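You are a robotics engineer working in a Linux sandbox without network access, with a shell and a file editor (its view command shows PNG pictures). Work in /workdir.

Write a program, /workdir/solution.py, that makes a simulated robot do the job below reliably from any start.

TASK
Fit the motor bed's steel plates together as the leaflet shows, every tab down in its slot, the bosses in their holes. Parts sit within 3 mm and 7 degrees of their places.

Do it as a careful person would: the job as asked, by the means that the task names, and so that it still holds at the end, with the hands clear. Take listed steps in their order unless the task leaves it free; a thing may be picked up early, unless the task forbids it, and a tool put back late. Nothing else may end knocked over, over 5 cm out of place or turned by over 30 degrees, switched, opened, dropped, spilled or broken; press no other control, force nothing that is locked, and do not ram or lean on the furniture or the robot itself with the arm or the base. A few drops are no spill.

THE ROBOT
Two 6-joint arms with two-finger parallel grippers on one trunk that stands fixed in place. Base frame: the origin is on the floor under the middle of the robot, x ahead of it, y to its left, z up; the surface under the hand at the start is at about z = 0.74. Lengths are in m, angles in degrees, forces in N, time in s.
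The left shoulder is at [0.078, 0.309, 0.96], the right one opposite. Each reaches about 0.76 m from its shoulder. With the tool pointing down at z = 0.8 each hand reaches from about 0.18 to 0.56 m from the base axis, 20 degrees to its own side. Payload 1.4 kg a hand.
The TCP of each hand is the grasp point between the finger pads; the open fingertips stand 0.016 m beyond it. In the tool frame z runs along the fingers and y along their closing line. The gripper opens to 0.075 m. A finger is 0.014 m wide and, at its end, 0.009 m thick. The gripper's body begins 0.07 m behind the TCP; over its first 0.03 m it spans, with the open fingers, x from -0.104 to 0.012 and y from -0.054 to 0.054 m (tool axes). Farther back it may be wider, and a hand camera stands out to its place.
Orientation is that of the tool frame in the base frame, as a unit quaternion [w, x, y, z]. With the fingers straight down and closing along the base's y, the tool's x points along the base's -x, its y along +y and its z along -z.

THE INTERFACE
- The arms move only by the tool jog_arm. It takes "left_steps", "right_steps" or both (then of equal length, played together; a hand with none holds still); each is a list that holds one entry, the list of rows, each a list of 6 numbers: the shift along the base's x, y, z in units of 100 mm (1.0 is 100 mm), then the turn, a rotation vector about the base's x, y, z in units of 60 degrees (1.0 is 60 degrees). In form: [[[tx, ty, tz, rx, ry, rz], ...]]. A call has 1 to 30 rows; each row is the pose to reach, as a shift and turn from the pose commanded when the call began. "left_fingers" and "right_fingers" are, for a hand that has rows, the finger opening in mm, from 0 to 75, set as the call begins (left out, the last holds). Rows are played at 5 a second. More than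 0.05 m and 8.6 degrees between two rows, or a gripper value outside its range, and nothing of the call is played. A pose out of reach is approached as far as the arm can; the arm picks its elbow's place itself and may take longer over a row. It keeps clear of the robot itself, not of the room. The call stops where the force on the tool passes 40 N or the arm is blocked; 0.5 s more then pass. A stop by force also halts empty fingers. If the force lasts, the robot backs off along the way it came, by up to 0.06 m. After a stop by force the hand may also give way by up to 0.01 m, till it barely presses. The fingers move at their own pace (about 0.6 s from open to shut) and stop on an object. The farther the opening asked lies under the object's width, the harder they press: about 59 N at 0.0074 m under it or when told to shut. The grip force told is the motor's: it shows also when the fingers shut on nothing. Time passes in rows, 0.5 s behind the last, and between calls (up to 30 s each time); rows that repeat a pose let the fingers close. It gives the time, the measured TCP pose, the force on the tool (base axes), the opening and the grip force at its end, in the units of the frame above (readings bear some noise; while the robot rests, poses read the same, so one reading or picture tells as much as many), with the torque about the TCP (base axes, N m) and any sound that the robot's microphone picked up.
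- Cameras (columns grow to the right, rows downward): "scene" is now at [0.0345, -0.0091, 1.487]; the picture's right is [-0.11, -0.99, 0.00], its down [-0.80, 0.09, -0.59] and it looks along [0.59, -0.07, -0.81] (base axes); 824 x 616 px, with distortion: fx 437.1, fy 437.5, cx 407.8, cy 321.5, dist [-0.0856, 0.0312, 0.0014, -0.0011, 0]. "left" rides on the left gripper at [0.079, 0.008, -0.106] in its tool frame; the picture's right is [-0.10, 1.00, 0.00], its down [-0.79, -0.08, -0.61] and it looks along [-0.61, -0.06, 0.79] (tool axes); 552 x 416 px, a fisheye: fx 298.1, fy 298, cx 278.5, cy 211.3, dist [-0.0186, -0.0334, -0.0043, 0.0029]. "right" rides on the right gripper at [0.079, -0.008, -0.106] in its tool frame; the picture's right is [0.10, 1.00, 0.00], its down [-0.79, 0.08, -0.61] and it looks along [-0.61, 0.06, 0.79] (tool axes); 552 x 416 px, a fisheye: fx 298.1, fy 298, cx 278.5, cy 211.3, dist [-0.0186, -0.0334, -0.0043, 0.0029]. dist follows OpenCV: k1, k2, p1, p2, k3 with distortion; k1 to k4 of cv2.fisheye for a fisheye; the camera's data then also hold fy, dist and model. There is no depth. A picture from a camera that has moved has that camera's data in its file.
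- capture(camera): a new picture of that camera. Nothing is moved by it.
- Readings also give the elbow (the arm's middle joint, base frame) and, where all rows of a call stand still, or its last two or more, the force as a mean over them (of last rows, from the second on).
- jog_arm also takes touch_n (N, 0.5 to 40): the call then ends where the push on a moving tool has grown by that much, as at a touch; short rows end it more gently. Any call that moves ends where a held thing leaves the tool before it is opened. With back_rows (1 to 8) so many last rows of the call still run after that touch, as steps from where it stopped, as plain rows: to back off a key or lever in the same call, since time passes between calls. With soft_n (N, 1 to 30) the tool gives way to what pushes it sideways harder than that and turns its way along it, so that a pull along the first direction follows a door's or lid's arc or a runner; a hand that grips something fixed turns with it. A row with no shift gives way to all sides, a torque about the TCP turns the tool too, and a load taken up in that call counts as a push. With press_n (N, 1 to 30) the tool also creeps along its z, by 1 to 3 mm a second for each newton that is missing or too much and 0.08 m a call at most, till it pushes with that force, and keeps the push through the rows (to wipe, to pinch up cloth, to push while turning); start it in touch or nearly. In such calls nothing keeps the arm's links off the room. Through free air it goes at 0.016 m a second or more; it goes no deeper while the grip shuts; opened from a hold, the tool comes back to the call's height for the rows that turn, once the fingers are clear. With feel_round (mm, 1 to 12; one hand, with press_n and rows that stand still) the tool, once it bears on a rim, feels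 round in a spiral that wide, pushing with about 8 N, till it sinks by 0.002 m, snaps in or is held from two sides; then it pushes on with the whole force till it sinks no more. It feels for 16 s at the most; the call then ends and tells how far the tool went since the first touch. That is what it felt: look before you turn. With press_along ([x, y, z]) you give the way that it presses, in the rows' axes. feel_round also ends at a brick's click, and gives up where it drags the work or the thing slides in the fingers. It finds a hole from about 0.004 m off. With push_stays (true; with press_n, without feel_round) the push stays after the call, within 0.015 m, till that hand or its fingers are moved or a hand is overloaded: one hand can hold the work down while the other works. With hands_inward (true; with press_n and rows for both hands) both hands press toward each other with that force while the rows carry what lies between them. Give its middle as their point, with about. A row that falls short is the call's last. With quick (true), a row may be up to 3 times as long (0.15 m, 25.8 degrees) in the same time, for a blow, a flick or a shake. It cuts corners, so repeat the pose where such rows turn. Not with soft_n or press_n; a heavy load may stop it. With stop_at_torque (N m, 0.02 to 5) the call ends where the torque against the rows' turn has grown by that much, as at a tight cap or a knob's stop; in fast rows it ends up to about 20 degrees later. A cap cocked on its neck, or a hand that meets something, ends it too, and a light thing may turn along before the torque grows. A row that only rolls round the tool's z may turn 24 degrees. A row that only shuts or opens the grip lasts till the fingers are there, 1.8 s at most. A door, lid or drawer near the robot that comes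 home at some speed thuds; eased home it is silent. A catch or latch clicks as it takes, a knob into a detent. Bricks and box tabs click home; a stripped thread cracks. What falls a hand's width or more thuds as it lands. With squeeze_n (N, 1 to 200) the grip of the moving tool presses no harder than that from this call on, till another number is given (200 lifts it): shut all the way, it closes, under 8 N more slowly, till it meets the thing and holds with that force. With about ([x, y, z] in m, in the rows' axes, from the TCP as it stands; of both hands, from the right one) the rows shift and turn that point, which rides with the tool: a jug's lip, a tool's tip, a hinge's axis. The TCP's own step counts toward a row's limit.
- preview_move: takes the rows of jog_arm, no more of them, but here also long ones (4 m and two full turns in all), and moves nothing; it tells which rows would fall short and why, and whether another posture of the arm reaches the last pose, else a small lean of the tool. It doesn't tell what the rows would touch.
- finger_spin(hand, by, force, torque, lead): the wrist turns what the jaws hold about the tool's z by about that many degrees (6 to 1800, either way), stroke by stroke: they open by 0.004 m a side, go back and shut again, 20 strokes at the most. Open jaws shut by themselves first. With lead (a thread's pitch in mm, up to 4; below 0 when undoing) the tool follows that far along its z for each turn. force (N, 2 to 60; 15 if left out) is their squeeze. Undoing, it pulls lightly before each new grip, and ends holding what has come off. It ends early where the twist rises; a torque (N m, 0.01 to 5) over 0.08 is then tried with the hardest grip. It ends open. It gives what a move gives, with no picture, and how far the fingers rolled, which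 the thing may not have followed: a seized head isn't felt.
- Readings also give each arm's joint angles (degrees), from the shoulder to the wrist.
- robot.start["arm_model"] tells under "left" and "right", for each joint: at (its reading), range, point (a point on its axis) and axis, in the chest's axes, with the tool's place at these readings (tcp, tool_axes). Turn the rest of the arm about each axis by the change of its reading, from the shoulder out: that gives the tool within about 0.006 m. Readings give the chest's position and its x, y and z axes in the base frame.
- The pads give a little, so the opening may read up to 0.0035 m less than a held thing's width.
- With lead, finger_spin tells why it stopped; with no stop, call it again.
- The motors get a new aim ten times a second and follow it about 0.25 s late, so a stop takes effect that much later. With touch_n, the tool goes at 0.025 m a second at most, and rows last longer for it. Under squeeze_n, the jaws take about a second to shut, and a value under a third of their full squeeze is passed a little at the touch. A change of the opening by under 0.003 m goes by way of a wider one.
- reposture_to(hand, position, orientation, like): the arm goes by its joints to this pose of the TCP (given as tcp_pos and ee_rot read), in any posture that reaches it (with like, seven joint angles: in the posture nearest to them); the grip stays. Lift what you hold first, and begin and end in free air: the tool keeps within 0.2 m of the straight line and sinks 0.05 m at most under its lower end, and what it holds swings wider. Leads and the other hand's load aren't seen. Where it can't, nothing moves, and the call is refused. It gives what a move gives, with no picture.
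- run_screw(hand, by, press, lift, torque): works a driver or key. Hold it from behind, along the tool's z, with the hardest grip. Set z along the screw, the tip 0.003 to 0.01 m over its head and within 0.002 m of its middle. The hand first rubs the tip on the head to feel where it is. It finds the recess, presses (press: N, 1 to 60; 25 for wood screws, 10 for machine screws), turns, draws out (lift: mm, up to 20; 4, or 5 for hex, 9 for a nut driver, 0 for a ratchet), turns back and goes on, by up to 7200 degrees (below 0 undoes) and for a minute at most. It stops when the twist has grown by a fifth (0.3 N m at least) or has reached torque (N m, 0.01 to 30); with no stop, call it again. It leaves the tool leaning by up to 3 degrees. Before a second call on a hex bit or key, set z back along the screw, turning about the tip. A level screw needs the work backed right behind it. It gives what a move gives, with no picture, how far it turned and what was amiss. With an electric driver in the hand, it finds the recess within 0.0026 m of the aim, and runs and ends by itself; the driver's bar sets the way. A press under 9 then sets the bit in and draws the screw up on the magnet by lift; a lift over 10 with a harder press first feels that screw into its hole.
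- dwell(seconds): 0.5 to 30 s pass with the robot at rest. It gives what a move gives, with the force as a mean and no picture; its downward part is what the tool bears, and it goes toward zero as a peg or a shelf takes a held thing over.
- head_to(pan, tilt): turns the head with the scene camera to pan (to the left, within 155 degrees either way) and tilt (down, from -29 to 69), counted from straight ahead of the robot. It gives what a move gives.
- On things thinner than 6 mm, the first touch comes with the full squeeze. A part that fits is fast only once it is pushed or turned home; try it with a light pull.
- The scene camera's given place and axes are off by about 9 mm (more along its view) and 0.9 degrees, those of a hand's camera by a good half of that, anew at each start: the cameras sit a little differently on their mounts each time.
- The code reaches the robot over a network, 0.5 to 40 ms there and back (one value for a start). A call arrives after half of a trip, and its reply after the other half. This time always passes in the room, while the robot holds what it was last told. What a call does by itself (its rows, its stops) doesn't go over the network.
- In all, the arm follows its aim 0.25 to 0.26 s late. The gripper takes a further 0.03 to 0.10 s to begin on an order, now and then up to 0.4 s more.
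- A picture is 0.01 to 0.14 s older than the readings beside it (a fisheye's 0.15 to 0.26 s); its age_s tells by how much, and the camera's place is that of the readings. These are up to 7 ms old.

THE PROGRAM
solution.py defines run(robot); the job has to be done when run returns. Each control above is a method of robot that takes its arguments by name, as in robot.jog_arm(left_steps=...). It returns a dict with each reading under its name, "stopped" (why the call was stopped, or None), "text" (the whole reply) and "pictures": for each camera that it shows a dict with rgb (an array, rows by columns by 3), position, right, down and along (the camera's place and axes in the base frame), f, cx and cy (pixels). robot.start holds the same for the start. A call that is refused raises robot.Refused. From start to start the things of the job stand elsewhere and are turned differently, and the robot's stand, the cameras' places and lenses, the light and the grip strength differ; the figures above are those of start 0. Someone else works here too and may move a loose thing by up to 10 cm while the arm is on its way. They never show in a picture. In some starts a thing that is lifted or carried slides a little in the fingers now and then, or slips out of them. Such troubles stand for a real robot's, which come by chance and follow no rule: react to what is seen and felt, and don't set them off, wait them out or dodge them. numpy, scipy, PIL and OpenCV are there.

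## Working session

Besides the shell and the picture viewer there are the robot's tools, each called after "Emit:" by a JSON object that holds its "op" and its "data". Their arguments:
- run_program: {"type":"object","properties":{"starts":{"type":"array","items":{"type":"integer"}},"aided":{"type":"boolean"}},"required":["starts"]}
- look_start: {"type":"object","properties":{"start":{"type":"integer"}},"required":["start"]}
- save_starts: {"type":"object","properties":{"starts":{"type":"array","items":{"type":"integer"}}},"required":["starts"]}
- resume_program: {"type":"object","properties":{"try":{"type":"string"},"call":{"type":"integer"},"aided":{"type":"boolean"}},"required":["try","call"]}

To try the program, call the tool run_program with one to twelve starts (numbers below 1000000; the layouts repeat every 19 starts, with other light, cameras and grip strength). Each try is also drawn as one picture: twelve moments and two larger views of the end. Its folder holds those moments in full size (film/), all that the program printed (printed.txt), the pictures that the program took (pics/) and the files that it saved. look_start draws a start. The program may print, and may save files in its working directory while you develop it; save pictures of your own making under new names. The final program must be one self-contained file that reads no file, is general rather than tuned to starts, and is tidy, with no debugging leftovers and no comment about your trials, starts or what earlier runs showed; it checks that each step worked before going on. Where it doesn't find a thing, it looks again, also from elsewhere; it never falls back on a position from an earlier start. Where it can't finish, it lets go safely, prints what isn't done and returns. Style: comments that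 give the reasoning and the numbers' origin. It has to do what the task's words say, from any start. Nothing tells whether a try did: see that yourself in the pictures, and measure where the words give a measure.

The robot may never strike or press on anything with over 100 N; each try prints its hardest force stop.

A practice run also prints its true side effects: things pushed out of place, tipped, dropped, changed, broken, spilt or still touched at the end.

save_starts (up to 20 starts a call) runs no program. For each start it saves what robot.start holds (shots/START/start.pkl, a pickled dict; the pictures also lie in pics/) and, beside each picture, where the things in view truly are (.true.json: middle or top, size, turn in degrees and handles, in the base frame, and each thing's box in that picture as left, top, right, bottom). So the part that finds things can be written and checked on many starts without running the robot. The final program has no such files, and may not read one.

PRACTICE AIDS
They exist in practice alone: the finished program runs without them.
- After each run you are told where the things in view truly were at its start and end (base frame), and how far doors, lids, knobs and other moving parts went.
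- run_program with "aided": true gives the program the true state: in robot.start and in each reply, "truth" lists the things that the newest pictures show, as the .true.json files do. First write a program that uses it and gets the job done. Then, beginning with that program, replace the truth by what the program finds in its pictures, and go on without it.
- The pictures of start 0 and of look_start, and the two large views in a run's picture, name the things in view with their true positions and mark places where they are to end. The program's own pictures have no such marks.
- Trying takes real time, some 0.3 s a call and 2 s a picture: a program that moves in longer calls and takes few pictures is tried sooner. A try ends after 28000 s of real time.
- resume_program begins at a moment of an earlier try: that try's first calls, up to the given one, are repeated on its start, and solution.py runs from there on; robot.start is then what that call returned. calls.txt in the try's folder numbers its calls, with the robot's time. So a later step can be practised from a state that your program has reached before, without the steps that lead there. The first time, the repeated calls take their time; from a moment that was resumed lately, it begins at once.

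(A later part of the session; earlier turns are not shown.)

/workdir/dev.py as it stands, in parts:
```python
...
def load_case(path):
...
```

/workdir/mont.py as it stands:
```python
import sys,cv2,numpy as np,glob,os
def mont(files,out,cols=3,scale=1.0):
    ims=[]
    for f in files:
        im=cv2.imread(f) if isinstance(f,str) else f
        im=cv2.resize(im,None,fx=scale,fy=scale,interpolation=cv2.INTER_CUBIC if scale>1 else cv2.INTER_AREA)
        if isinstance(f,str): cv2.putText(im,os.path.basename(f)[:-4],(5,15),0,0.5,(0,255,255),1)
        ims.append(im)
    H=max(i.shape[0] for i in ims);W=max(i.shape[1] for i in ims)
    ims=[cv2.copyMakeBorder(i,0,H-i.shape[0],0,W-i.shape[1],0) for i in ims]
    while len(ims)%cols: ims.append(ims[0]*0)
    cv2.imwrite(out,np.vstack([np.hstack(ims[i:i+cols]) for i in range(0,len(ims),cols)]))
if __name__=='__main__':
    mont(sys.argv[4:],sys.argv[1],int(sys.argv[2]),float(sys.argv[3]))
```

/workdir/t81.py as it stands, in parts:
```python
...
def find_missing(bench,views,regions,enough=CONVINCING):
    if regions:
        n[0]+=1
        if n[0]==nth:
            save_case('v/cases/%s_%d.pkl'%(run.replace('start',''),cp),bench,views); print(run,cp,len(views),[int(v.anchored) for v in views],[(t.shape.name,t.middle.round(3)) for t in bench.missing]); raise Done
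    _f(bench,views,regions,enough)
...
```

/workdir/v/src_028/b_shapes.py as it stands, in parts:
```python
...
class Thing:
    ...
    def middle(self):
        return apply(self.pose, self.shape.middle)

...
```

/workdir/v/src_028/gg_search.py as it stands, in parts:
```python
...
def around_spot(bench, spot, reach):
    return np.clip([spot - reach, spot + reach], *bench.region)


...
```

```bash
cd /workdir && cat src/h_plan.py
```

```text
# --------------------------------------------------------------------------------------
# Choosing a hand and a grip that serve both where a part lies and where it is to go.
# --------------------------------------------------------------------------------------

ABOVE = 55 * MM                   # picks and places begin and end this far above
HALF_TURNS = [np.eye(4), turn(EZ, 180)]
# How high above its place a part first meets what it goes into.
ENTRY = {LONG_RIB: 7.4 * MM, MIDDLE_RIB: 56 * MM, END_RIB: 56 * MM, EYE: 7.4 * MM, RAIL: 6.5 * MM, BOSS: 6.5 * MM}


def places(sole):
    """The leaflet's steps 2 to 7: each part's shape and its pose, from the slots in the sole plate."""
    def at(shape, x, y, z=0.0, yaw=0.0):
        return Thing(shape, sole.pose @ shift(x * MM, y * MM, z * MM) @ turn(EZ, yaw))
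    far = np.sign(sole.pose[0, 0])    # the far ones come first, so that the arms need not reach over the near ones
    return ([at(LONG_RIB, x * far, 0, yaw=90) for x in (28, -28)]
            + [at(MIDDLE_RIB, 0, y * far) for y in both_ways(25)]
            + [at(END_RIB, 0, y * far) for y in both_ways(75)]
            + [at(EYE, 0, y * far) for y in both_ways(125)]
            + [at(RAIL, x * far, 0, 59.5, 90) for x in (46, -46)]
            + [at(BOSS, x * far, y, 71) for x in (46, -46) for y in both_ways(50)])


def open_places(bench):
    return [place for place in places(bench.sole)
            if not any(thing.shape is place.shape and np.linalg.norm(thing.middle - place.middle) < 8 * MM for thing in bench.fitted)]


class Grip:
    """The tool's pose in a part's frame, the part's width between the pads, and how little such a grip is liked."""

    def __init__(self, tool, width, cost=0.0):
        self.tool, self.width, self.cost = tool, width, cost


def tips_at(x, z, pitch):
    """The tool's pose with the middle of the pads' ends over x and their lowest corner at z (mm)."""
    axes = tool_axes(0, pitch)
    corners = np.array([(-7, 0, 16), (7, 0, 16)]) @ axes.T
    return pose((np.array([x, 0, z - corners[:, 2].min()]) - [1, 1, 0] * (axes @ [0, 0, 10])) * MM, axes)


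def pads_at(x, z, pitch, beyond=6):
    """The tool's pose with the fingertips reaching `beyond` the point (x, z), all in mm."""
    return pose(np.array([x, 0, z]) * MM, tool_axes(0, pitch)) @ shift(z=(beyond - 16) * MM)


def edge_grips(shape):
    """Across a plate that has fallen flat, from either face: over an eye's width, or over a rib's height."""
    if shape is EYE:
        spans = [(shift(z=z * MM) @ turn(EZ, 90) @ turn(EY, 90), 48, abs(z - 20) / 4) for z in (20, 14, 26)]
    else:
        spans = [(shift(x * MM, 0, (low + high) / 2 * MM) @ turn(EX, 90), high - low, (x / 40) ** 2)
                 for half, low, high in {LONG_RIB: ((0, 0, 56), (45, -7.4, 56), (55, -7.4, 56)),
                                         MIDDLE_RIB: ((0, 0, 56), (46, 0, 62.5)),
                                         END_RIB: ((0, 0, 56), (41, 0, 62.5), (52, -7.4, 62.5))}[shape]
                 for x in {half, -half}]
    return [Grip(frame @ flip @ tips_at(0, -2.2, pitch), width * MM, 3 + cost + (pitch / 50) ** 2)
            for frame, width, cost in spans for flip in HALF_TURNS for pitch in (-50, -40, -30, -15, 0, 15)]


def grips_for(shape):
    """Grips with the pads flat on the part, which leave it free to go into its place."""
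    if shape is EYE:
        return [Grip(tips_at(0, 33, pitch), 5 * MM, (pitch / 50) ** 2) for pitch in range(-60, 21, 10)] + edge_grips(EYE)
    if shape in PLATES:           # over its middle, so that its weight does not twist it out of the pads
        return [Grip(tips_at(x, z, pitch), 5 * MM, (x / 20) ** 2 + (pitch / 50) ** 2 + (z - 29) / 8)
                for pitch in range(-60, 21, 10) for z in (29, 37) for x in (0, -6, -12, -16, 8, -50, 50)]
    if shape is RAIL:             # the tips end level with its underside, which is to lie on the ribs
        return [Grip(tips_at(x, -3, pitch), 34 * MM, (x / 12) ** 2 + (pitch / 35) ** 2)
                for pitch in range(-50, 21, 10) for x in [0] + both_ways(10, 20)]
    return [Grip(tips_at(x, z, pitch), 21.6 * MM, (pitch / 45) ** 2 + (z + 5.5) / 3 + abs(x) / 2)
            for pitch in (0, -15, -30, -40, -50, -56, -62, -67, -72, 20, 33, 38) for z in (-5.5, -1)
            for x in ((0, 3 * np.sign(pitch)) if abs(pitch) > 40 else (0,))]


def side_grips(shape):
    """On the faces of a plate that has fallen aslant, from any side of its outline."""
    grips, pads = [], grid(3 * MM, 6 * MM, 0, 6 * MM) + [0, 0, 10 * MM]
    for pitch, aside, depth in itertools.product(range(-170, 181, 20), (0, -25, 25), (24, 14)):
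        axes = tool_axes(0, pitch)
        line = shape.middle + (axes[:, 0] * aside + np.arange(-110, 111)[:, None] * axes[:, 2]) * MM
        tool = pose(line[np.argmax(shape.distance(line) < 0)] + (depth - 16) * MM * axes[:, 2], axes)
        if np.mean(shape.distance(apply(tool, pads)) < 0) > 0.7 and Obstacles([Thing(shape, np.eye(4))], floor=-1).clearance(
                hand_things(tool, WIDE)[2:]) > 5 * MM:
            grips.append(Grip(tool, 5 * MM, 3 + (np.linalg.norm(tool[:3, 3] - shape.middle) / 0.03) ** 2 + (24 - depth) / 8))
    return grips


@functools.lru_cache(maxsize=None)
def makeshift_grips(shape):
    """Grips that are good enough to bring a part to where it can be taken properly."""
    if shape is RAIL:
        return [Grip(tips_at(x, -3, pitch), 34 * MM, (x / 30) ** 2 + (pitch / 35) ** 2)
                for pitch in range(-50, 21, 10) for x in both_ways(35, 50)]
    if shape is BOSS:             # from any side of one that lies or stands on its head, by its ends, and at arm's length
        ends = pose((0, 0, -3.25 * MM), np.array([EZ, EX, EY]))
        return ([Grip(pads_at(0, z, pitch, beyond), 21.6 * MM, 4 - beyond / 2 + abs(z) / 4)
                 for pitch in both_ways(*range(66, 155, 8)) + [180] for z, beyond in ((0, 6), (0, 2), (4, 2), (-4, 2), (0, 0))]
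                + [Grip(ends @ flip @ turn(EX, skew) @ pads_at(0, 0, pitch, beyond), (22.5 + abs(skew) / 6) * MM,
                        6 - beyond / 2 + (pitch / 45) ** 2 + abs(skew) / 6)
                   for flip in HALF_TURNS for pitch in range(-45, 31, 15) for beyond, skew in ((6, 0), (1, 0), (2, 14), (2, -14))]
                + [Grip(pads_at(0, z, pitch, 2.5), 21.6 * MM, 4 + z / 2 + (pitch / 45) ** 2)
                   for pitch in range(-44, -70, -3) for z in (0, 4)])
    return side_grips(shape) + ([] if shape is EYE else edge_grips(shape))


def look_alikes(shape, place):
    """The poses in which a part looks the same, and the pads can still be about level."""
    yaws = (0, 180)
    if shape is BOSS:
        yaws = [yaw + more for yaw in yaws for more in (0, 14, -14)] if lying(Thing(shape, place)) else range(0, 360, 15)
    return place @ np.array([turn(EZ, yaw) for yaw in yaws])


def tidy_pose(thing):
    """Of the poses that look the same, the one that the grips are made for."""
    if thing.shape is RAIL and thing.pose[2, 2] < 0:
        thing.pose = thing.pose @ turn(EX, 180)
    if thing.shape is BOSS and thing.home is None:        # with its y level
        thing.pose = thing.pose @ turn(EZ, heading(thing.pose[2, :2]))


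def upward(tool):
    """The way up on which the pads stay in their planes."""
    return unit(EZ - tool[..., 2, 1:2] * tool[..., :3, 1])


def above(tool, by):
    raised = tool.copy()
    raised[..., :3, 3] += upward(tool) * by
    return raised


def strain(room):
    """The cost of working so many degrees from a joint's limit."""
    return (np.maximum(0, 25 - room) / 12) ** 2 - room / 1000


def best_end(arm, poses, grip, opening, obstacles, rise, limit=np.inf):
    """Of the part's poses, the one at which the arm stays farthest from its limits and from other things, and the cost."""
    tools = poses @ grip.tool
    if tools[:, 2, 2].min() > -0.25:
        return np.inf, None
    tools = np.array([above(tools, z) for z in (3 * MM, rise / 2, rise)])        # the tips may just touch below
    room = np.minimum(leeway(arm.rough_angles(tools[0])), leeway(arm.rough_angles(tools[2])))
    costs = np.where((room > 1) & (tools[0, :, 2, 2] < -0.25), strain(room) + 8 * tools[0, :, 2, 1] ** 2, np.inf)
    best = None
    for i in np.argsort(costs):
        if not costs[i] < limit - 0.1:
            break
        gap = 10 * MM
        if tools[0, i, 0, 3] < 0.42:      # near the robot; when the hand presses, its command lies some 12 mm lower
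            gap = min(gap, *(own_gap(arm.hand, arm.rough_angles(tool)) - 2 * MM
                             for tool in (shift(z=-15 * MM) @ tools[0, i], tools[1, i], tools[2, i])))
        for tool in tools[:, i]:
            gap = obstacles.clearance(hand_things(tool, opening), gap) if gap > 0.5 * MM else gap
        cost = costs[i] + ((10 - gap / MM) / 5) ** 2 + 4 * max(0, 1.5 - gap / MM)
        if gap > 0.5 * MM and cost < limit:
            limit, best = cost, poses[i]
    return (np.inf, None) if best is None else (limit, best)


class Plan:
    """The arm takes the part, posed as `start`, with the fingers `spare` wider than it, and sets it down at `goal`."""

    def __init__(self, cost, arm, grip, thing, start, spare, goal=None):
        self.cost, self.arm, self.grip, self.thing, self.start, self.spare, self.goal = cost, arm, grip, thing, start, spare, goal


def as_held(arm):
    """A plan that begins with the part in the hand."""
    return Plan(0.0, arm, Grip(inverse(arm.grip), arm.opening), arm.held, None, 0.0)


def cheapest(plans):
    return min((plan for plan in plans if plan), key=lambda plan: plan.cost, default=None)


def around(bench, part, at_its_turn=False):
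    """What is in the way of handling this part, now or once the parts that come before it are in their places."""
    earlier = PARTS[:PARTS.index(part.shape)] if at_its_turn else ()
    things = [thing for thing in bench.things if thing is not part and (thing.shape not in earlier or thing in bench.fitted)]
    return Obstacles(things + [place for place in open_places(bench) if place.shape in earlier], bench.wall)


def lift_height(shape):
    return max(ABOVE, ENTRY[shape] + 12 * MM)


def plan_picks(bench, thing, grips, obstacles):
    """The ways to take hold of the part, best first."""
    tidy_pose(thing)
    plans, starts = [], look_alikes(thing.shape, thing.pose)
    beside = [other for other in obstacles.things if not thing.overlaps([other])]     # an overlap is only an error of sight

    @functools.lru_cache(maxsize=None)
    def pinned(*way):             # whether something lies on it, when it is lifted this way
        return any(Thing(thing.shape, pose(np.array(way) * z * MM) @ thing.pose).overlaps(beside) for z in (5, 10, 15, 25))
    for grip, arm in itertools.product(sorted(grips, key=lambda grip: grip.cost), bench.arms.values()):
        worst = min([plan.cost for plan in plans], default=np.inf) + (3 if thing.shape is BOSS and thing.pose[2, 2] > 0.7 else 10)
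        for spare, more in ((16 * MM, 0), (8 * MM, 1.5)) if grip.cost < worst else ():
            spare = min(spare, WIDE - grip.width)
            cost, start = best_end(arm, starts, grip, grip.width + spare, obstacles, lift_height(thing.shape), worst - grip.cost)
            if start is not None and not pinned(*np.round(upward(start @ grip.tool), 2)):
                # What has been tried on this part, and did not end well, is tried again only for want of better.
                more += 2 * sum(hand == arm.hand and np.allclose(tool, grip.tool) for hand, tool in thing.tried)
                plans.append(Plan(grip.cost + cost + more, arm, grip, thing, start, spare))
                break
    return sorted(plans, key=lambda plan: plan.cost)


def any_picks(bench, thing, obstacles):
    return plan_picks(bench, thing, grips_for(thing.shape) + makeshift_grips(thing.shape), obstacles)


def hindrances(bench, thing):
    """The fewest rails and bosses without which the part could be taken up with ease."""
    movable = [part for part in bench.loose if part is not thing and part.shape not in PLATES and part.moves < 9]
    picks = any_picks(bench, thing, Obstacles([other for other in bench.things if other not in movable + [thing]], bench.wall))

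    def hit_by(pick):
        tools = [above(pick.start @ pick.grip.tool, z) for z in (3 * MM, ABOVE / 2, ABOVE)]
        movers = [mover for tool in tools for mover in hand_things(tool, pick.grip.width + pick.spare)]
        movers += [Thing(thing.shape, shift(z=z) @ thing.pose) for z in (8 * MM, 16 * MM)]
        return [part for part in movable if Obstacles([part], floor=0).clearance(movers) < 3 * MM]
    return min((hit_by(pick) for pick in picks[:8] if pick.cost < 10), key=len, default=[])


def plan_move(picks, goal, obstacles, rise=ABOVE):
    """The best of the picks for bringing the part to this pose; None if none will do."""
    best = None
    for pick in picks:
        limit = (best.cost if best else np.inf) - pick.cost
        if limit > 0.2:
            opening = min(pick.grip.width + 10 * MM, WIDE)
            cost, end = best_end(pick.arm, look_alikes(pick.thing.shape, goal), pick.grip, opening, obstacles, rise, limit)
            if end is not None:
                best = Plan(pick.cost + cost, pick.arm, pick.grip, pick.thing, pick.start, pick.spare, end)
    return best


def plan_fitting(bench, part, place, lying_at=None):
    """The best way to take the part, at its turn, from where it lies or would lie straight into its place."""
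    obstacles = around(bench, part, True)
    picks = plan_picks(bench, part if lying_at is None else Thing(part.shape, lying_at), grips_for(part.shape), obstacles)
    return plan_move(picks, place.pose, obstacles, ENTRY[part.shape] + 32 * MM)


def open_spots(bench):
    """Spots on the bench with the way to them from the nearer shoulder, the handiest first."""
    spots = grid(0.03, 0.21, 0.57) + [bench.edge + 0.2, 0]
    ways = [spot - SHOULDER[HANDS[int(spot[1] < 0)]][:2] for spot in spots]
    return sorted(((abs(np.linalg.norm(way) - 0.4) + 0.2 * abs(spot[1]), *spot, heading(way)) for spot, way in zip(spots, ways)))


def with_room(bench, thing, poses, room):
    """Those of the poses at which the part has this much room about it."""
    obstacles = Obstacles([other for other in bench.things if other is not thing], bench.wall - 0.05, floor=0)
    for place in poses:
        there = Thing(thing.shape, place)
        if there.probes[:, 0].min() > bench.edge and obstacles.clearance([there], room) >= room:
            yield place


def free_grooves(bench, thing):
    """The poses in which a plate could stand in one of the stands."""
    grooves = [stand.pose @ standing(thing.shape, *spot.pose[:2, 3] / MM).pose
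               for stand in bench.fixtures for spot in STANDS.get(stand.shape, []) if thing.shape in PLATES]
    parts = Obstacles([other for other in bench.things if other.shape in PARTS and other is not thing])
    return [place for place in grooves if parts.clearance([Thing(thing.shape, place)]) > 6 * MM]


def free_spots(bench, thing):
    """For each way that the part may lie on the bench, the poses where it and the fingers have room, the handiest first."""
    def spots(roll, pitch, swings):
        rated = sorted((cost + abs(swing) / 1500, x, y, yaw + swing) for cost, x, y, yaw in open_spots(bench) for swing in swings)
        lie = resting(thing.shape, roll, pitch, 0, [0])[0]
        return with_room(bench, thing, (shift(x, y) @ turn(EZ, yaw) @ lie for _, x, y, yaw in rated), 26 * MM)
    if thing.shape in PLATES:
        return [spots(90, 0, range(-150, 181, 30))]
    return [spots(0, 0, (0, -30, 30, -60, 60, 90))] if thing.shape is RAIL else [spots(0, 0, [0]), spots(0, -90, range(-150, 181, 30))]


def plan_onward(bench, thing, place, spot):
    """The next move from that spot: into the part's place, but for a flat eye into a groove and for a flat rib just up."""
    if thing.shape not in PLATES or abs(spot[2, 2]) > 0.7:
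        return plan_fitting(bench, thing, place, spot)
    obstacles = around(bench, thing)
    picks = plan_picks(bench, Thing(thing.shape, spot), edge_grips(thing.shape), obstacles)
    return cheapest((plan_move(picks, groove, obstacles) for groove in free_grooves(bench, thing)) if thing.shape is EYE else picks)


def plan_laying(bench, picks, place, choices):
    """The best of the picks for laying the part at one of the choices of spots, if possible one from which it can go on."""
    thing, fallback = picks[0].thing, None
    obstacles = around(bench, thing)
    for spots in choices:
        tries = 0
        for spot in itertools.islice(spots, 40 if thing.shape is BOSS else 100):
            plan = plan_move(picks, spot, obstacles)
            if plan and plan.cost < picks[0].cost + 12:
                onward = plan_onward(bench, thing, place, plan.goal)
                if onward and onward.cost < 12:
                    return plan
                fallback, tries = fallback or plan, tries + 1
                if tries == (30 if abs(spot[2, 2]) < 0.7 else 8):
                    break
    return fallback


def plan_parting(bench, arm):
    """The last resort for a held part: anywhere in the open, just as it hangs in the hand."""
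    def lowered(x, y, axes):
        tool = pose((x, y, 0), axes)
        lowest = min(thing.probes[:, 2].min() for thing in hand_things(tool, WIDE) + [Thing(arm.held.shape, tool @ arm.grip)])
        return shift(z=TABLE + 3 * MM - lowest) @ tool @ arm.grip
    for room in (50 * MM, 20 * MM):
        poses = (lowered(x, y, tool_axes(yaw, pitch)) for _, x, y, yaw in open_spots(bench) for pitch in (0, -25))
        plans = (plan_move([as_held(arm)], place, around(bench, arm.held)) for place in with_room(bench, arm.held, poses, room))
        plan = next(filter(None, plans), None)
        if plan:
            return plan
    return None


@functools.lru_cache(maxsize=None)
def meeting_poses(arm):
    """Poses of the tool over the middle of the bench, leaning to one side and well within the arm's range, and their costs."""
    options = np.array(list(itertools.product((0.33, 0.41), (-0.09, 0, 0.09), (0.88, 0.93), range(-150, 151, 15),
                                              range(-45, 31, 15), both_ways(30, 45, 60))))
    tools = np.array([pose(option[:3], tool_axes(*option[3:])) for option in options])
    room = np.minimum(*(leeway(arm.rough_angles(tools @ shift(z=back))) for back in (0, -ABOVE)))
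    good = (room > 10) & (tools[:, 2, 2] < -0.35)
    return tools[good], (strain(room) + 20 * (options[:, 2] - 0.88) + (options[:, 5] / 60) ** 2)[good]


def plan_passing(bench, picks, home):
    """The best of the picks for holding a plate out to the other hand, and how that hand takes it by its faces."""
    thing = picks[0].thing
    others = [other for other in bench.things if other is not thing]
    faces = sorted((grip for grip in grips_for(thing.shape) if grip.width < 6 * MM), key=lambda grip: grip.cost)
    goals, room_there = [home.pose] + free_grooves(bench, thing), around(bench, thing)

    @functools.lru_cache(maxsize=None)
    def leads_on(arm, grip):
        return any(plan_move([Plan(0, arm, grip, thing, None, 0)], goal, room_there) for goal in goals)
    # A grip from which the plate can be set down comes first; with any other it has to be passed once more.
    for direct, pick in itertools.product((True, False), picks[:12]):
        giver, taker, wide = pick.arm, bench.arms[other(pick.arm.hand)], min(pick.grip.width + 12 * MM, WIDE)
        first = Obstacles([], floor=-1, arm=hand_things(pick.grip.tool, wide))
        seconds = [(grip, flip) for grip in faces for flip in HALF_TURNS
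                   if first.clearance(hand_things(flip @ grip.tool, 21 * MM), 3 * MM) >= 3 * MM and leads_on(taker, grip) == direct]
        rated, (tools, costs) = [], meeting_poses(giver)
        for grip, flip in seconds[:24]:
            poses = tools @ (inverse(pick.grip.tool) @ flip)
            room = leeway(taker.rough_angles(poses @ grip.tool))
            total = np.where((room > 10) & ((poses @ grip.tool)[:, 2, 2] < -0.5), costs + grip.cost + strain(room), np.inf)
            rated += [(total[i], tools[i], grip, poses[i]) for i in np.argsort(total)[:10] if total[i] < np.inf]
        for cost, tool, grip, place in sorted(rated, key=lambda entry: entry[0])[:60]:
            angles = giver.rough_angles(tool)
            obstacles = Obstacles(others, bench.wall, arm=giver.things(angles, wide))
            approach = [taker.rough_angles(above(place @ grip.tool, z)) for z in (0, ABOVE / 2, ABOVE)]
            if (Obstacles(others).clearance([Thing(thing.shape, place)]) > 15 * MM
                    and bench.clearance(giver, angles, Obstacles(others), wide) > 15 * MM
                    and all(leeway(at) > 5 and bench.clearance(taker, at, obstacles, 21 * MM) > 2 * MM for at in approach)):
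                offer = Plan(pick.cost, giver, pick.grip, thing, pick.start, pick.spare, tool @ inverse(pick.grip.tool))
                return offer, Plan(cost, taker, grip, thing, place, 16 * MM)
    return None
```

```bash
cd /workdir && cat t70.py; ls v/cases; grep -n "likely" src/*.py | grep -v likely_poses; cat src/i_handle.py
```

```text
exec(open('/workdir/dev.py').read())
cv2.setNumThreads(1)
def best(views,shape,known,region):
    V=[unexplained(v,known) for v in views]; R=[]
    for p in EdgeVolume(V,region).find(shape,6):
        th=Thing(shape,p); R.append((settle(V,th,known),th))
    return max(R,key=lambda e:e[0])
for c in sys.argv[1:]:
    b,views,_=load_case('v/cases/%s.pkl'%c); t=b.missing[0]; region=around_spot(b,t.middle[:2],0.26); out=[]
    if t.shape is not BOSS:
        m,th=best(views,t.shape,b.things,region); b.loose.append(th); out.append('own %.2f |'%m)
    for shape in PLATES+(RAIL,):
        m,th=best(views,shape,b.things,region); out.append('neg %.2f'%m)
        near=sorted((k for k in b.things if k.shape is shape),key=lambda k:np.linalg.norm(k.middle-t.middle))
        if near and np.linalg.norm(near[0].middle[:2]-t.middle[:2])<0.2:
            m,th=best(views,shape,[k for k in b.things if k is not near[0]],region)
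            out.append('%s%s %.2f err %.0f |'%(shape.name[-6:],'F'*(near[0] in b.fitted),m,1000*np.abs(near[0].shape.distance(apply(inverse(near[0].pose),th.probes))).max()))
    print(c,*out,flush=True)
025_66_490.pkl
025_66_505.pkl
025_66_54.pkl
025_66_78.pkl
025_67_90.pkl
027_72_364.pkl
027_72_436.pkl
027_73_109.pkl
027_73_557.pkl
027_73_68.pkl
027_77_297.pkl
027_81_390.pkl
028_31_340.pkl
028_31_510.pkl
028_4_570.pkl
028_8_223.pkl
028_8_427.pkl
src/b_shapes.py:187:        self.likely = []          # where it would come to rest if it slipped from the fingers
src/gg_search.py:101:    """First where each missing part would most likely have fallen, then anywhere in the regions."""
src/gg_search.py:114:        trials = [Thing(thing.shape, guess) for guess in [thing.pose] + thing.likely + free_grooves(bench, thing)]
src/i_handle.py:69:    plan.thing.likely = [plan.thing.pose]
src/i_handle.py:102:    thing.likely.insert(0, goal)
src/ii_drag.py:165:    thing.likely = [thing.pose]
src/j_fit.py:213:    thing.likely = [goal @ shift(z=z) for z in (0, entry)] + thing.likely


# --------------------------------------------------------------------------------------
# Taking parts up and putting them down.
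# --------------------------------------------------------------------------------------

def check_on(bench, arm, thing, search=12 * MM, turns=(0,)):
    """Find a resting part again with this hand's camera; how far it was from where it was believed to be."""
    before, view = thing.probes, bench.look(arm.hand)
    # The rest and the block are light; a part that is slid, or falls, takes them along.
    beside = [base for base in bench.fixtures if base.shape in (REST, BLOCK) and base.nearest(before, 0.04) < 0.04]
    shifted = [follow_base(bench, base, [view], 6 * MM) for base in beside]
    result = find_near(bench, [view], thing, search, turns)
    if not result.good or len(turns) > 1 or search > 20 * MM: show('check', [view], [thing], bench.things)  #DEV
    if thing.shape is BOSS and result.support < 0.62:      # it may have tipped or rolled
        match, boss = boss_at([view], thing.middle[:2], [t for t in bench.things if t is not thing], max(search, 21 * MM), 6)
        if boss: trace('other lie?', match, boss.middle, boss.pose[:3, 2]); show('lie', [view], [boss], [t for t in bench.things if t is not thing])  #DEV
        if match > max(result.support + 0.06, CONVINCING):
            thing.pose = boss.pose
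            return np.inf
    if not result.good:
        raise Lost(thing)
    return np.inf if any(shifted) else np.linalg.norm(thing.probes - before, axis=1).max()


def holds(arm, width):
    """The pads give, so the opening reads up to 3.5 mm too small; on a 5 mm plate it reads about 4.3 mm."""
    return max(2 * MM, width - 4.5 * MM) < arm.opening < width + 2 * MM


def close_on(bench, plan):
    """Look at the part from just above, come down and shut the fingers on it."""
    arm, grip, thing = plan.arm, plan.grip, plan.thing
    trace('TAKE', thing.shape.name, arm.hand, plan.cost, grip.width / MM, to_six(inverse(pose(axes=DOWN)) @ grip.tool) * UNITS)  #DEV
    thing.pose = plan.start
    thing.balks += 1
    bench.travel(arm, arm.angles_for(above(thing.pose @ grip.tool, ABOVE)), fingers=grip.width + plan.spare)
    if check_on(bench, arm, thing) > 10 * MM and not bench.holder(thing):
        thing.balks -= 1
        raise Trouble(f"the {thing.shape.name} is not quite where it was")
    thing.tried.append((arm.hand, grip.tool))
    target = thing.pose @ grip.tool
    arm.glide(above(target, ABOVE - 12 * MM), 6 * MM)
    arm.learn_lag(0.5)
    arm.glide(target, 8 * MM)
    trace('miss', difference(arm.tool, target) * UNITS)  #DEV
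    if np.linalg.norm(difference(arm.tool, target)[:3]) > 3 * MM:
        trim = arm.trim
        arm.learn_lag(0.6)
        arm.follow([arm.goal] * 2)
        if difference(arm.tool, target)[2] > 4.5 * MM:
            arm.trim = trim
            raise Lost(thing, "or something beside it is in the way of the fingers")
    # The pads centre the part; it can be off only along them.
    slip = to_six(inverse(arm.tool) @ target) * [1, 0, 1, 0, 1, 0]
    trace('miss', difference(arm.tool, target) * UNITS)  #DEV
    arm.follow([arm.goal] * 3, fingers=0)
    trace('width', arm.opening / MM)  #DEV
    if not holds(arm, grip.width):
        arm.follow([arm.goal] * 3, fingers=grip.width + plan.spare)
        raise Lost(thing, "did not come between the fingers as it should")
    arm.held, arm.grip, thing.balks = thing, from_six(slip) @ inverse(grip.tool), 0
    return target


def take(bench, plan):
    bench.park(bench.arms[other(plan.arm.hand)])
    target = close_on(bench, plan)
    plan.thing.likely = [plan.thing.pose]
    plan.arm.glide(above(target, lift_height(plan.thing.shape)), 6 * MM)


def let_go(arm):
    """Take the strain out of the arm first, or it would spring against the part as the fingers open. The tool's pose."""
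    here = arm.angles
    arm.follow([here] * 6, bear=0, shake=[1.4, 1.4, 1.2, 1, 0, 0])
    thing, arm.held = arm.held, None
    thing.pose, thing.balks = arm.tool @ arm.grip, 0
    arm.follow([here] * 3, fingers=min(arm.opening + 11 * MM, WIDE), shake=[0] * 3)
    trace('let go, spring', difference(arm.tool, arm.tool_at(here)) * UNITS)  #DEV
    return arm.tool_at(here)


def hand_over(bench, offer, plan):
    giver, taker, thing = offer.arm, plan.arm, offer.thing
    trace('PASS', thing.shape.name, offer.goal[:3, 3], offer.goal[2, :3])  #DEV
    bench.park(taker)
    tool = offer.goal @ inverse(giver.grip)
    bench.travel(giver, giver.angles_for(tool))
    giver.steady(tool, 2 * MM)
    close_on(bench, plan)
    taker.follow([taker.goal] * 2)        # it takes up the weight
    giver.glide(let_go(giver) @ shift(z=-ABOVE), 6 * MM)
    taker.check_hold()
    bench.park(giver)


def put_down(bench, arm, goal):
    thing, tool = arm.held, goal @ inverse(arm.grip)
    trace('PUT', thing.shape.name, goal[:3, 3], goal[2, :3])  #DEV
    bench.travel(arm, arm.angles_for(above(tool, ABOVE)))
    thing.likely.insert(0, goal)
    if thing.shape in PLATES:     # the grooves are 8 mm wide
        arm.steady(above(tool, 24 * MM), MM)
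    else:
        arm.glide(above(tool, 8 * MM), 8 * MM)
        arm.learn_lag(0.5)
    arm.glide(above(tool, -5 * MM), 2 * MM)
    arm.glide(above(let_go(arm), ABOVE), 6 * MM)
    thing.pose = pose([*thing.pose[:2, 3], goal[2, 3]], goal[:3, :3])
    check_on(bench, arm, thing)


def back_off(bench, arm):
    """After a stop, straight up into free air."""
    if not arm.aim_known:
        arm.renew_aim()
    for _ in range(2):
        if bench.clearance(arm, arm.angles, bench.obstacles(arm)) < 10 * MM and arm.tool[2, 3] < TALLEST + 0.08:
            arm.glide(above(arm.tool, 40 * MM), 5 * MM)
```

```bash
cd /workdir && cat src/ii_drag.py
```

```text
# --------------------------------------------------------------------------------------
# Far out the fingers can only point away from the shoulder, so a rail that lies crosswise there cannot be
# gripped; nor can one that leans on something. It is drawn into the open with the shut fingertips in its end slot.
# --------------------------------------------------------------------------------------

SLOT = 75 * MM                    # from the rail's middle
TRAIL = 0.15                      # the rail follows like a trailer with its axle about this far behind the fingertips
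STRIDE = 15 * MM


class Pointer:
    """Poses of a hand with its lowest fingertip on a point. The hand is spun, to keep its camera off the bench.

    Spun by 90 degrees and wide open, the lower finger is almost as low as the gripper's body, and reaches farthest.
    """

    def __init__(self, arm, spin, obstacles, near, steepest=-15, swing=0):
        self.arm, self.spin, self.swing, self.obstacles, self.known = arm, spin, swing, obstacles, {}
        self.opening, flattest = (WIDE, -84) if abs(spin) == 90 else (0, -66)
        self.corner = np.array([0 if self.opening else 7 * MM, -np.sign(spin) * (9 * MM + self.opening / 2), 16 * MM])
        # For each reach, the pitch is as steep as the joints allow.
        reaches, pitches = np.arange(0.3, 0.8, 0.003), np.arange(steepest, flattest, -1)
        outward = unit((near - SHOULDER[arm.hand]) * [1, 1, 0])
        tools = np.array([[self.tool(near, pitch) for pitch in pitches]] * len(reaches))
        tools[..., :3, 3] += (reaches - (near - SHOULDER[arm.hand]) @ outward)[:, None, None] * outward
        able = leeway(arm.rough_angles(tools)) > np.interp(reaches, (0.66, 0.76 if self.opening else 0.73), (12, 0.5))[:, None]
        self.reaches, self.pitches = reaches[able.any(1)], pitches[able.argmax(1)[able.any(1)]]

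    def tool(self, point, pitch=None):
        way = (point - SHOULDER[self.arm.hand])[:2]
        pitch = np.interp(np.linalg.norm(way), self.reaches, self.pitches) if pitch is None else pitch
        axes = tool_axes(heading(way) + self.swing, pitch) @ rotation(EZ * self.spin * DEG)
        return pose(point - axes @ self.corner, axes)

    def fits(self, point):
        reach = np.linalg.norm((point - SHOULDER[self.arm.hand])[:2])
        return (len(self.reaches) > 0 and self.reaches[0] < reach < self.reaches[-1]
                and self.obstacles.clearance(hand_things(self.tool(point), self.opening), 4 * MM) >= 4 * MM)

    def can(self, spot):
        """Whether the hand has room with its tip on a rail there, to the nearest centimetre."""
        key = (round(spot[0], 2), round(spot[1], 2))
            self.known[key] = self.fits(np.r_[key, TABLE + 7 * MM])


def floor_plan(bench, without):
    """A function that tells how far spots on the bench are from anything that stands on it."""
    cell, (corner, far) = 2 * MM, bench.region
    taken = np.ones(np.ceil((far - corner) / cell).astype(int), np.uint8)
    taken[round((bench.edge - corner[0]) / cell):-2, 2:-2] = 0
    for thing in bench.things:
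        for prism in thing.shape.prisms if thing is not without else ():
            corners = np.array([(*point, z) for point in prism.loops[0] for z in (prism.low, prism.high)]) @ prism.axes
            cv2.fillConvexPoly(taken, cv2.convexHull(np.rint((apply(thing.pose, corners)[:, 1::-1] - corner[::-1]) / cell).astype(np.int32)), 1)
    room = cell * (cv2.distanceTransform(1 - taken, cv2.DIST_L2, 5) - cv2.distanceTransform(taken, cv2.DIST_L2, 5))

    def look_up(spots):
        at = np.clip(np.rint((spots - corner) / cell).astype(int), 0, np.array(room.shape) - 1)
        return room[at[..., 0], at[..., 1]]
    return look_up


def trailing(state):
    """The rail's pose from the slot's place and the rail's direction."""
    return shift(*(state[:2] + SLOT * state[2:]), TABLE + 3.5 * MM) @ turn(EZ, heading(state[2:]))


def crowding(states, room):
    """The rail is 17 mm to each side, and is to pass things by 6 mm; what that lacks, summed along it."""
    stations = np.linspace(SLOT - 84 * MM, SLOT + 84 * MM, 17)[:, None]
    return np.maximum(23 * MM - room(states[:, None, :2] + stations * states[:, None, 2:]), 0).sum(1)


def drag_paths(pointer, start, room):
    """Stride by stride, the best ways for the slot to all that is newly in reach, and their costs."""
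    strides = STRIDE * np.array([(np.cos(a), np.sin(a)) for a in np.arange(16) * np.pi / 8])
    paths, costs, seen = start[None, None], np.zeros(1), set()
    least = crowding(paths[:, -1], room)
    while True:
        last = np.repeat(paths[:, -1], len(strides), 0)
        parent, moves = np.repeat(np.arange(len(paths)), len(strides)), np.tile(strides, (len(paths), 1))
        states = np.c_[last[:, :2] + moves, unit(TRAIL * last[:, 2:] - moves)]
        crowd = crowding(states, room)
        bend = np.linalg.norm(moves - (paths[:, -1, :2] - paths[:, -2, :2])[parent], axis=1) if paths.shape[1] > 1 else 0
        total = costs[parent] + crowd + bend ** 2 / STRIDE
        # It is pulled or swung but not pushed, and never gets more crowded than it has been.
        fine = (crowd < 1.1 * least[parent] + 3 * MM) & (np.sum(moves * last[:, 2:], 1) < 0.25 * STRIDE) & (room(states[:, :2]) > 4 * MM)
        cells, kept = np.rint(states / [0.012, 0.012, 0.12, 0.12]).astype(int).tolist(), []
        for i in np.flatnonzero(fine)[np.argsort(total[fine])]:
            if tuple(cells[i]) not in seen and pointer.can(states[i]):
                seen.add(tuple(cells[i]))
                kept.append(i)
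        if not kept:
            return
        paths = np.concatenate([paths[parent[kept]], states[kept, None]], 1)
        costs, least = total[kept], np.minimum(least[parent], crowd)[kept]
        yield paths, costs


def outlook(states, room):
    """How far the rail's middle is inside the hands' reach, and what it lacks of lying free with room for the fingers."""
    middles = states[:, :2] + SLOT * states[:, 2:]
    ways = [middles - shoulder[:2] for shoulder in SHOULDER.values()]
    # The hands reach 0.47 m when pointing down, and up to 0.17 m more along the rail when it points their way.
    spare = np.max([0.47 + 0.17 * np.abs(np.sum(unit(way) * states[:, 2:], 1)) - np.linalg.norm(way, axis=1) for way in ways], 0)
    return np.minimum(spare, 0.03), crowding(states, room) + 3 * np.maximum(38 * MM - room(middles), 0)


def plan_drag(bench, rail, place):
    """The hand and the shortest way for its tip to where the rail can be taken for its place.

    Failing that, the way to where it lies most free and near, from where its other end may be drawn; else None.
    """
    room, obstacles, searches = floor_plan(bench, rail), around(bench, rail), []
    starts = np.array([np.r_[rail.pose[:2, 3] - SLOT * along, along] for along in both_ways(unit(rail.pose[:2, 0]))])
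    for arm, spin in itertools.product(bench.arms.values(), both_ways(45)):
        pointer = Pointer(arm, spin, obstacles, np.r_[rail.middle[:2], TABLE + 7 * MM])
        searches += [(pointer, drag_paths(pointer, start, room)) for start in starts if room(start[:2]) > 4 * MM and pointer.can(start)]
    most, hopeful = np.subtract(*outlook(starts, room)).max() + (8 - 15 * rail.balks) * MM, None
    for stride, (pointer, search) in itertools.product(range(50), searches):
        for paths, costs in itertools.islice(search, 1):
            spare, lack = outlook(paths[:, -1], room)
            ready = np.flatnonzero((spare > 0) & (lack == 0))
            if len(ready):
                path = paths[ready[np.argmin((costs - spare)[ready])]]
                plan = plan_fitting(bench, rail, place, trailing(path[-1]))
                if plan and plan.cost < 14:
                    return pointer, path
            hope = spare - lack - stride * MM
            if stride > 0 and hope.max() > most:
                most, hopeful = hope.max(), (pointer, paths[hope.argmax()])
    return hopeful


def draw_along(pointer, points, force):
    """Come down on the first point, bear on it with this force and go through the others."""
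    arm, start = pointer.arm, pointer.tool(points[0])
    arm.glide(shift(z=12 * MM) @ start, 6 * MM)
    arm.learn_lag(0.5)
    arm.glide(shift(z=3 * MM) @ start, 3 * MM)
    trace('  over', difference(arm.tool, start) * UNITS)  #DEV
    fine = [points[0]] * 4 + [a + (b - a) * t for a, b in zip(points, points[1:]) for t in (0.5, 1)] + [points[-1]] * 4
    # The soft arm would trail behind, so it leans the way that it goes with about what the friction takes.
    ways = [unit(b - a) for a, b in zip(fine[:1] + fine, fine)]
    pushes = [force * (0.1 * sum(ways[max(i - 3, 0):i + 1]) - EZ * min(1, (i + 1) / 4)) for i in range(len(fine))]
    arm.follow([arm.angles_for(pointer.tool(point)) for point in fine], [(push, pointer.corner) for push in pushes])
    reached = apply(arm.tool, pointer.corner)
    trace('  drawn', (points[-1] - points[0]) / MM, 'miss', (reached - points[-1]) / MM, np.array(arm.link.reading[arm.hand + '_ft_force']))  #DEV
    arm.follow([arm.angles] * 3, [(pushes[-1] * share, pointer.corner) for share in (0.5, 0, 0)])
    arm.glide(shift(z=45 * MM) @ arm.tool, 6 * MM)
    return reached


def point_at(bench, pointer, thing, point):
    """Bring the fingertip over a point of a part and look at the part; the point, as it is then seen to lie."""
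    arm, local = pointer.arm, apply(inverse(thing.pose), point)
    bench.park(bench.arms[other(arm.hand)])
    bench.travel(arm, arm.angles_for(shift(z=45 * MM) @ pointer.tool(point)), fingers=pointer.opening)
    if check_on(bench, arm, thing) > 15 * MM:
        raise Trouble(f"the {thing.shape.name} is not quite where it was")
    thing.likely = [thing.pose]
    return apply(thing.pose, local)


def drag(bench, rail, pointer, path):
    """One stroke of up to 15 cm; then the rail is looked at again."""
    path = path[:11]
    trace('DRAG', pointer.arm.hand, pointer.spin, path[0] * 1000, path[-1] * 1000)  #DEV
    slot = np.array([-SLOT * np.sign(rail.pose[:2, 0] @ path[0, 2:]), 0, 0])
    start = point_at(bench, pointer, rail, apply(rail.pose, slot) + 3.5 * MM * EZ)
    reached = draw_along(pointer, [start] + [np.r_[state[:2], TABLE + 7 * MM] for state in path[1:]], 8)
    rail.pose = trailing(np.r_[reached[:2], path[-1, 2:]])
    check_on(bench, pointer.arm, rail, 30 * MM, range(-24, 25, 4))


class Stroke:
    """A fingertip comes down at `start` with `force` (N) and goes straight along `way`; after `idle` the part moves too."""

    def __init__(self, cost, pointer, start, way, force, idle=0.0, length=0.0):
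        self.cost, self.pointer, self.start, self.way, self.force, self.idle, self.length = cost, pointer, start, way, force, idle, length


def strokes(bench, thing, obstacles):
    """A flat part is drawn by its top. So can a boss be, but it tips over; it stays up if pushed low with a finger's side."""
    ways = [np.array([np.cos(a), np.sin(a), 0]) for a in np.arange(12) * np.pi / 6]
    for arm, side in itertools.product(bench.arms.values(), (1, -1)):
        if thing.shape is BOSS:
            foot, top = (np.r_[thing.middle[:2], z] for z in (thing.probes[:, 2].min() + 5 * MM, thing.probes[:, 2].max()))
            for swing in (0, 12, 24, 36):
                pointer = Pointer(arm, 90 * side, obstacles, foot, -56, swing * side)
                way, _, ahead = pointer.tool(foot, -89.9)[:3, :3].T
                yield Stroke(0, pointer, foot + (ahead * 8 - way * 28) * MM, way, 3, 10 * MM)
            pointer = Pointer(arm, 90 * side, obstacles, top, -76)
            yield from (Stroke(7.5 + on / 4, pointer, top + way * on * MM, way, 5) for way in ways for on in (-6, 0, 6))
        elif abs(thing.pose[2, 2 if thing.shape is RAIL else 1]) > 0.7:
            for spin in (45, 90):
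                pointer = Pointer(arm, spin * side, obstacles, thing.middle + 3 * MM * EZ)
                yield from (Stroke(spin / 90, pointer, thing.middle + 3 * MM * EZ, way, 10) for way in ways)


def plan_nudge(bench, thing):
    """The best short stroke after which the part can be gripped; None if there is none."""
    shape, obstacles, best = thing.shape, around(bench, thing), Stroke(16 + 4 * thing.balks, None, None, None, 0)

    @functools.lru_cache(maxsize=None)
    def pick_cost(*step):
        picks = any_picks(bench, Thing(shape, pose(step) @ thing.pose), obstacles)
        return picks[0].cost if picks else np.inf
    for stroke in sorted(strokes(bench, thing, obstacles), key=lambda stroke: stroke.cost):
        for centimetres in range(12):
            length = centimetres * 10 * MM
            step, cost = stroke.way * max(length - stroke.idle, 0), stroke.cost + 30 * length
            there = Thing(shape, pose(step) @ thing.pose)
            if cost > best.cost or not stroke.pointer.fits(stroke.start + stroke.way * length) or length > stroke.idle and (
                    there.overlaps(obstacles.things) or there.probes[:, 0].min() < min(bench.edge, thing.probes[:, 0].min())):
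                break
            if centimetres in (5, 8, 11):     # it is to do also if the part stops a little short
                cost += max(pick_cost(*step), pick_cost(*(0.8 * step)))
                if cost < best.cost:
                    best = Stroke(cost, stroke.pointer, stroke.start, stroke.way, stroke.force, stroke.idle, length)
    return best if best.pointer else None


def nudge(bench, thing, stroke):
    pointer = stroke.pointer
    trace('NUDGE', thing.shape.name, pointer.arm.hand, pointer.spin, pointer.swing, stroke.start, stroke.way * stroke.length, stroke.force)  #DEV
    start = point_at(bench, pointer, thing, stroke.start)
    reached = draw_along(pointer, [start + stroke.way * length for length in np.linspace(0, stroke.length, 11)], stroke.force)
    thing.pose, thing.balks = shift(*(reached - start - stroke.way * stroke.idle)[:2]) @ thing.pose, 0
    check_on(bench, pointer.arm, thing, 30 * MM, (0,) if thing.shape is BOSS else range(-24, 25, 4))
```

```bash
cd /workdir && cat > t84.py <<'EOF'
# regression of find_missing on saved cases
exec(open('/workdir/dev.py').read())
cv2.setNumThreads(1)
show=lambda *a:None
for c in sys.argv[1:] or sorted(os.path.basename(f)[:-4] for f in glob.glob('v/cases/*.pkl')):
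    b,views,_=load_case('v/cases/%s.pkl'%c); t=b.missing[0]; log=[]; spot=t.middle[:2].copy(); t0=time.time()
    def trace(*a):
        if a[0] in('candidate','FOUND'): log.append(' '.join(str(np.round(x,3) if not isinstance(x,str) else x) for x in a))
    find_missing(b,views,search_regions(b,spot,False) if 'search_regions' in globals() else [around_spot(b,spot,0.26)])
    print(c,t.shape.name,spot.round(3),len(views),'%.0fs'%(time.time()-t0),'OK' if not b.missing else 'MISSING','|',' | '.join(log[-3:]),flush=True)
EOF
np_=1; (python3 t84.py 025_66_490 025_66_505 025_66_54 025_66_78 025_67_90 027_72_364 027_72_436 027_73_109 > /tmp/a.txt 2>&1 &) ; python3 t84.py 027_73_557 027_73_68 027_77_297 027_81_390 028_31_340 028_31_510 028_4_570 028_8_223 028_8_427; sleep 5; cat /tmp/a.txt
```

```text
027_73_557 round boss [ 0.78 -0.13] 3 35s MISSING | candidate round boss [0.64 0.07 0.75] [-0.74 -0.02  0.67] 0.491
027_73_68 round boss [ 0.47 -0.36] 4 2s OK | FOUND round boss [ 0.46 -0.36  0.75] [0.01 0.01 1.  ]
027_77_297 lifting eye [ 0.42 -0.15] 5 13s OK | candidate lifting eye [ 0.42 -0.15  0.77] [-0.07  0.76  0.64] 0.728 | FOUND lifting eye [ 0.42 -0.15  0.77] [-0.07  0.76  0.64]
027_81_390 top rail [ 0.49 -0.05] 5 16s OK | candidate top rail [ 0.49 -0.08  0.81] [ 0.11 -0.12  0.99] 0.799 | FOUND top rail [ 0.49 -0.08  0.81] [ 0.11 -0.12  0.99]
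028_31_340 lifting eye [ 0.36 -0.17] 5 9s MISSING | candidate lifting eye [ 0.35 -0.17  0.75] [-0.01  0.96  0.29] 0.493
028_31_510 lifting eye [0.45 0.34] 4 10s MISSING | candidate lifting eye [0.63 0.54 0.76] [0.01 0.81 0.58] 0.422
028_4_570 round boss [0.48 0.06] 5 59s MISSING | candidate round boss [0.58 0.   0.75] [-1.   -0.   -0.01] 0.492
028_8_223 sloped end rib [ 0.41 -0.01] 5 15s MISSING | 
028_8_427 lifting eye [0.36 0.11] 5 11s MISSING | candidate lifting eye [0.49 0.1  0.77] [ 0.71  0.63 -0.32] 0.343
025_66_490 top rail [0.68 0.27] 3 2s OK | FOUND top rail [0.68 0.27 0.74] [0. 0. 1.]
025_66_505 top rail [0.69 0.27] 3 2s OK | FOUND top rail [0.66 0.28 0.74] [ 0. -0.  1.]
025_66_54 round boss [0.42 0.04] 5 6s OK | candidate round boss [0.44 0.09 0.76] [-0.02  0.   -1.  ] 0.794 | FOUND round boss [0.44 0.09 0.76] [-0.02  0.   -1.  ]
025_66_78 round boss [0.41 0.11] 5 3s OK | candidate round boss [0.35 0.21 0.75] [-1. -0. -0.] 0.719 | FOUND round boss [0.35 0.21 0.75] [-1. -0. -0.]
025_67_90 round boss [ 0.38 -0.23] 5 7s OK | candidate round boss [ 0.27 -0.17  0.75] [-1.   -0.   -0.01] 0.626 | FOUND round boss [ 0.27 -0.17  0.75] [-1.   -0.   -0.01]
027_72_364 top rail [ 0.54 -0.  ] 5 2s OK | FOUND top rail [0.54 0.02 0.74] [-0. -0.  1.]
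027_72_436 round boss [ 0.45 -0.39] 3 5s OK | candidate round boss [ 0.47 -0.36  0.75] [-0.06 -0.02 -1.  ] 0.686 | FOUND round boss [ 0.47 -0.36  0.75] [-0.06 -0.02 -1.  ]
027_73_109 top rail [ 0.7  -0.03] 5 3s OK | candidate top rail [ 0.69 -0.01  0.74] [0. 0. 1.] 0.799 | FOUND top rail [ 0.69 -0.01  0.74] [0. 0. 1.]
```

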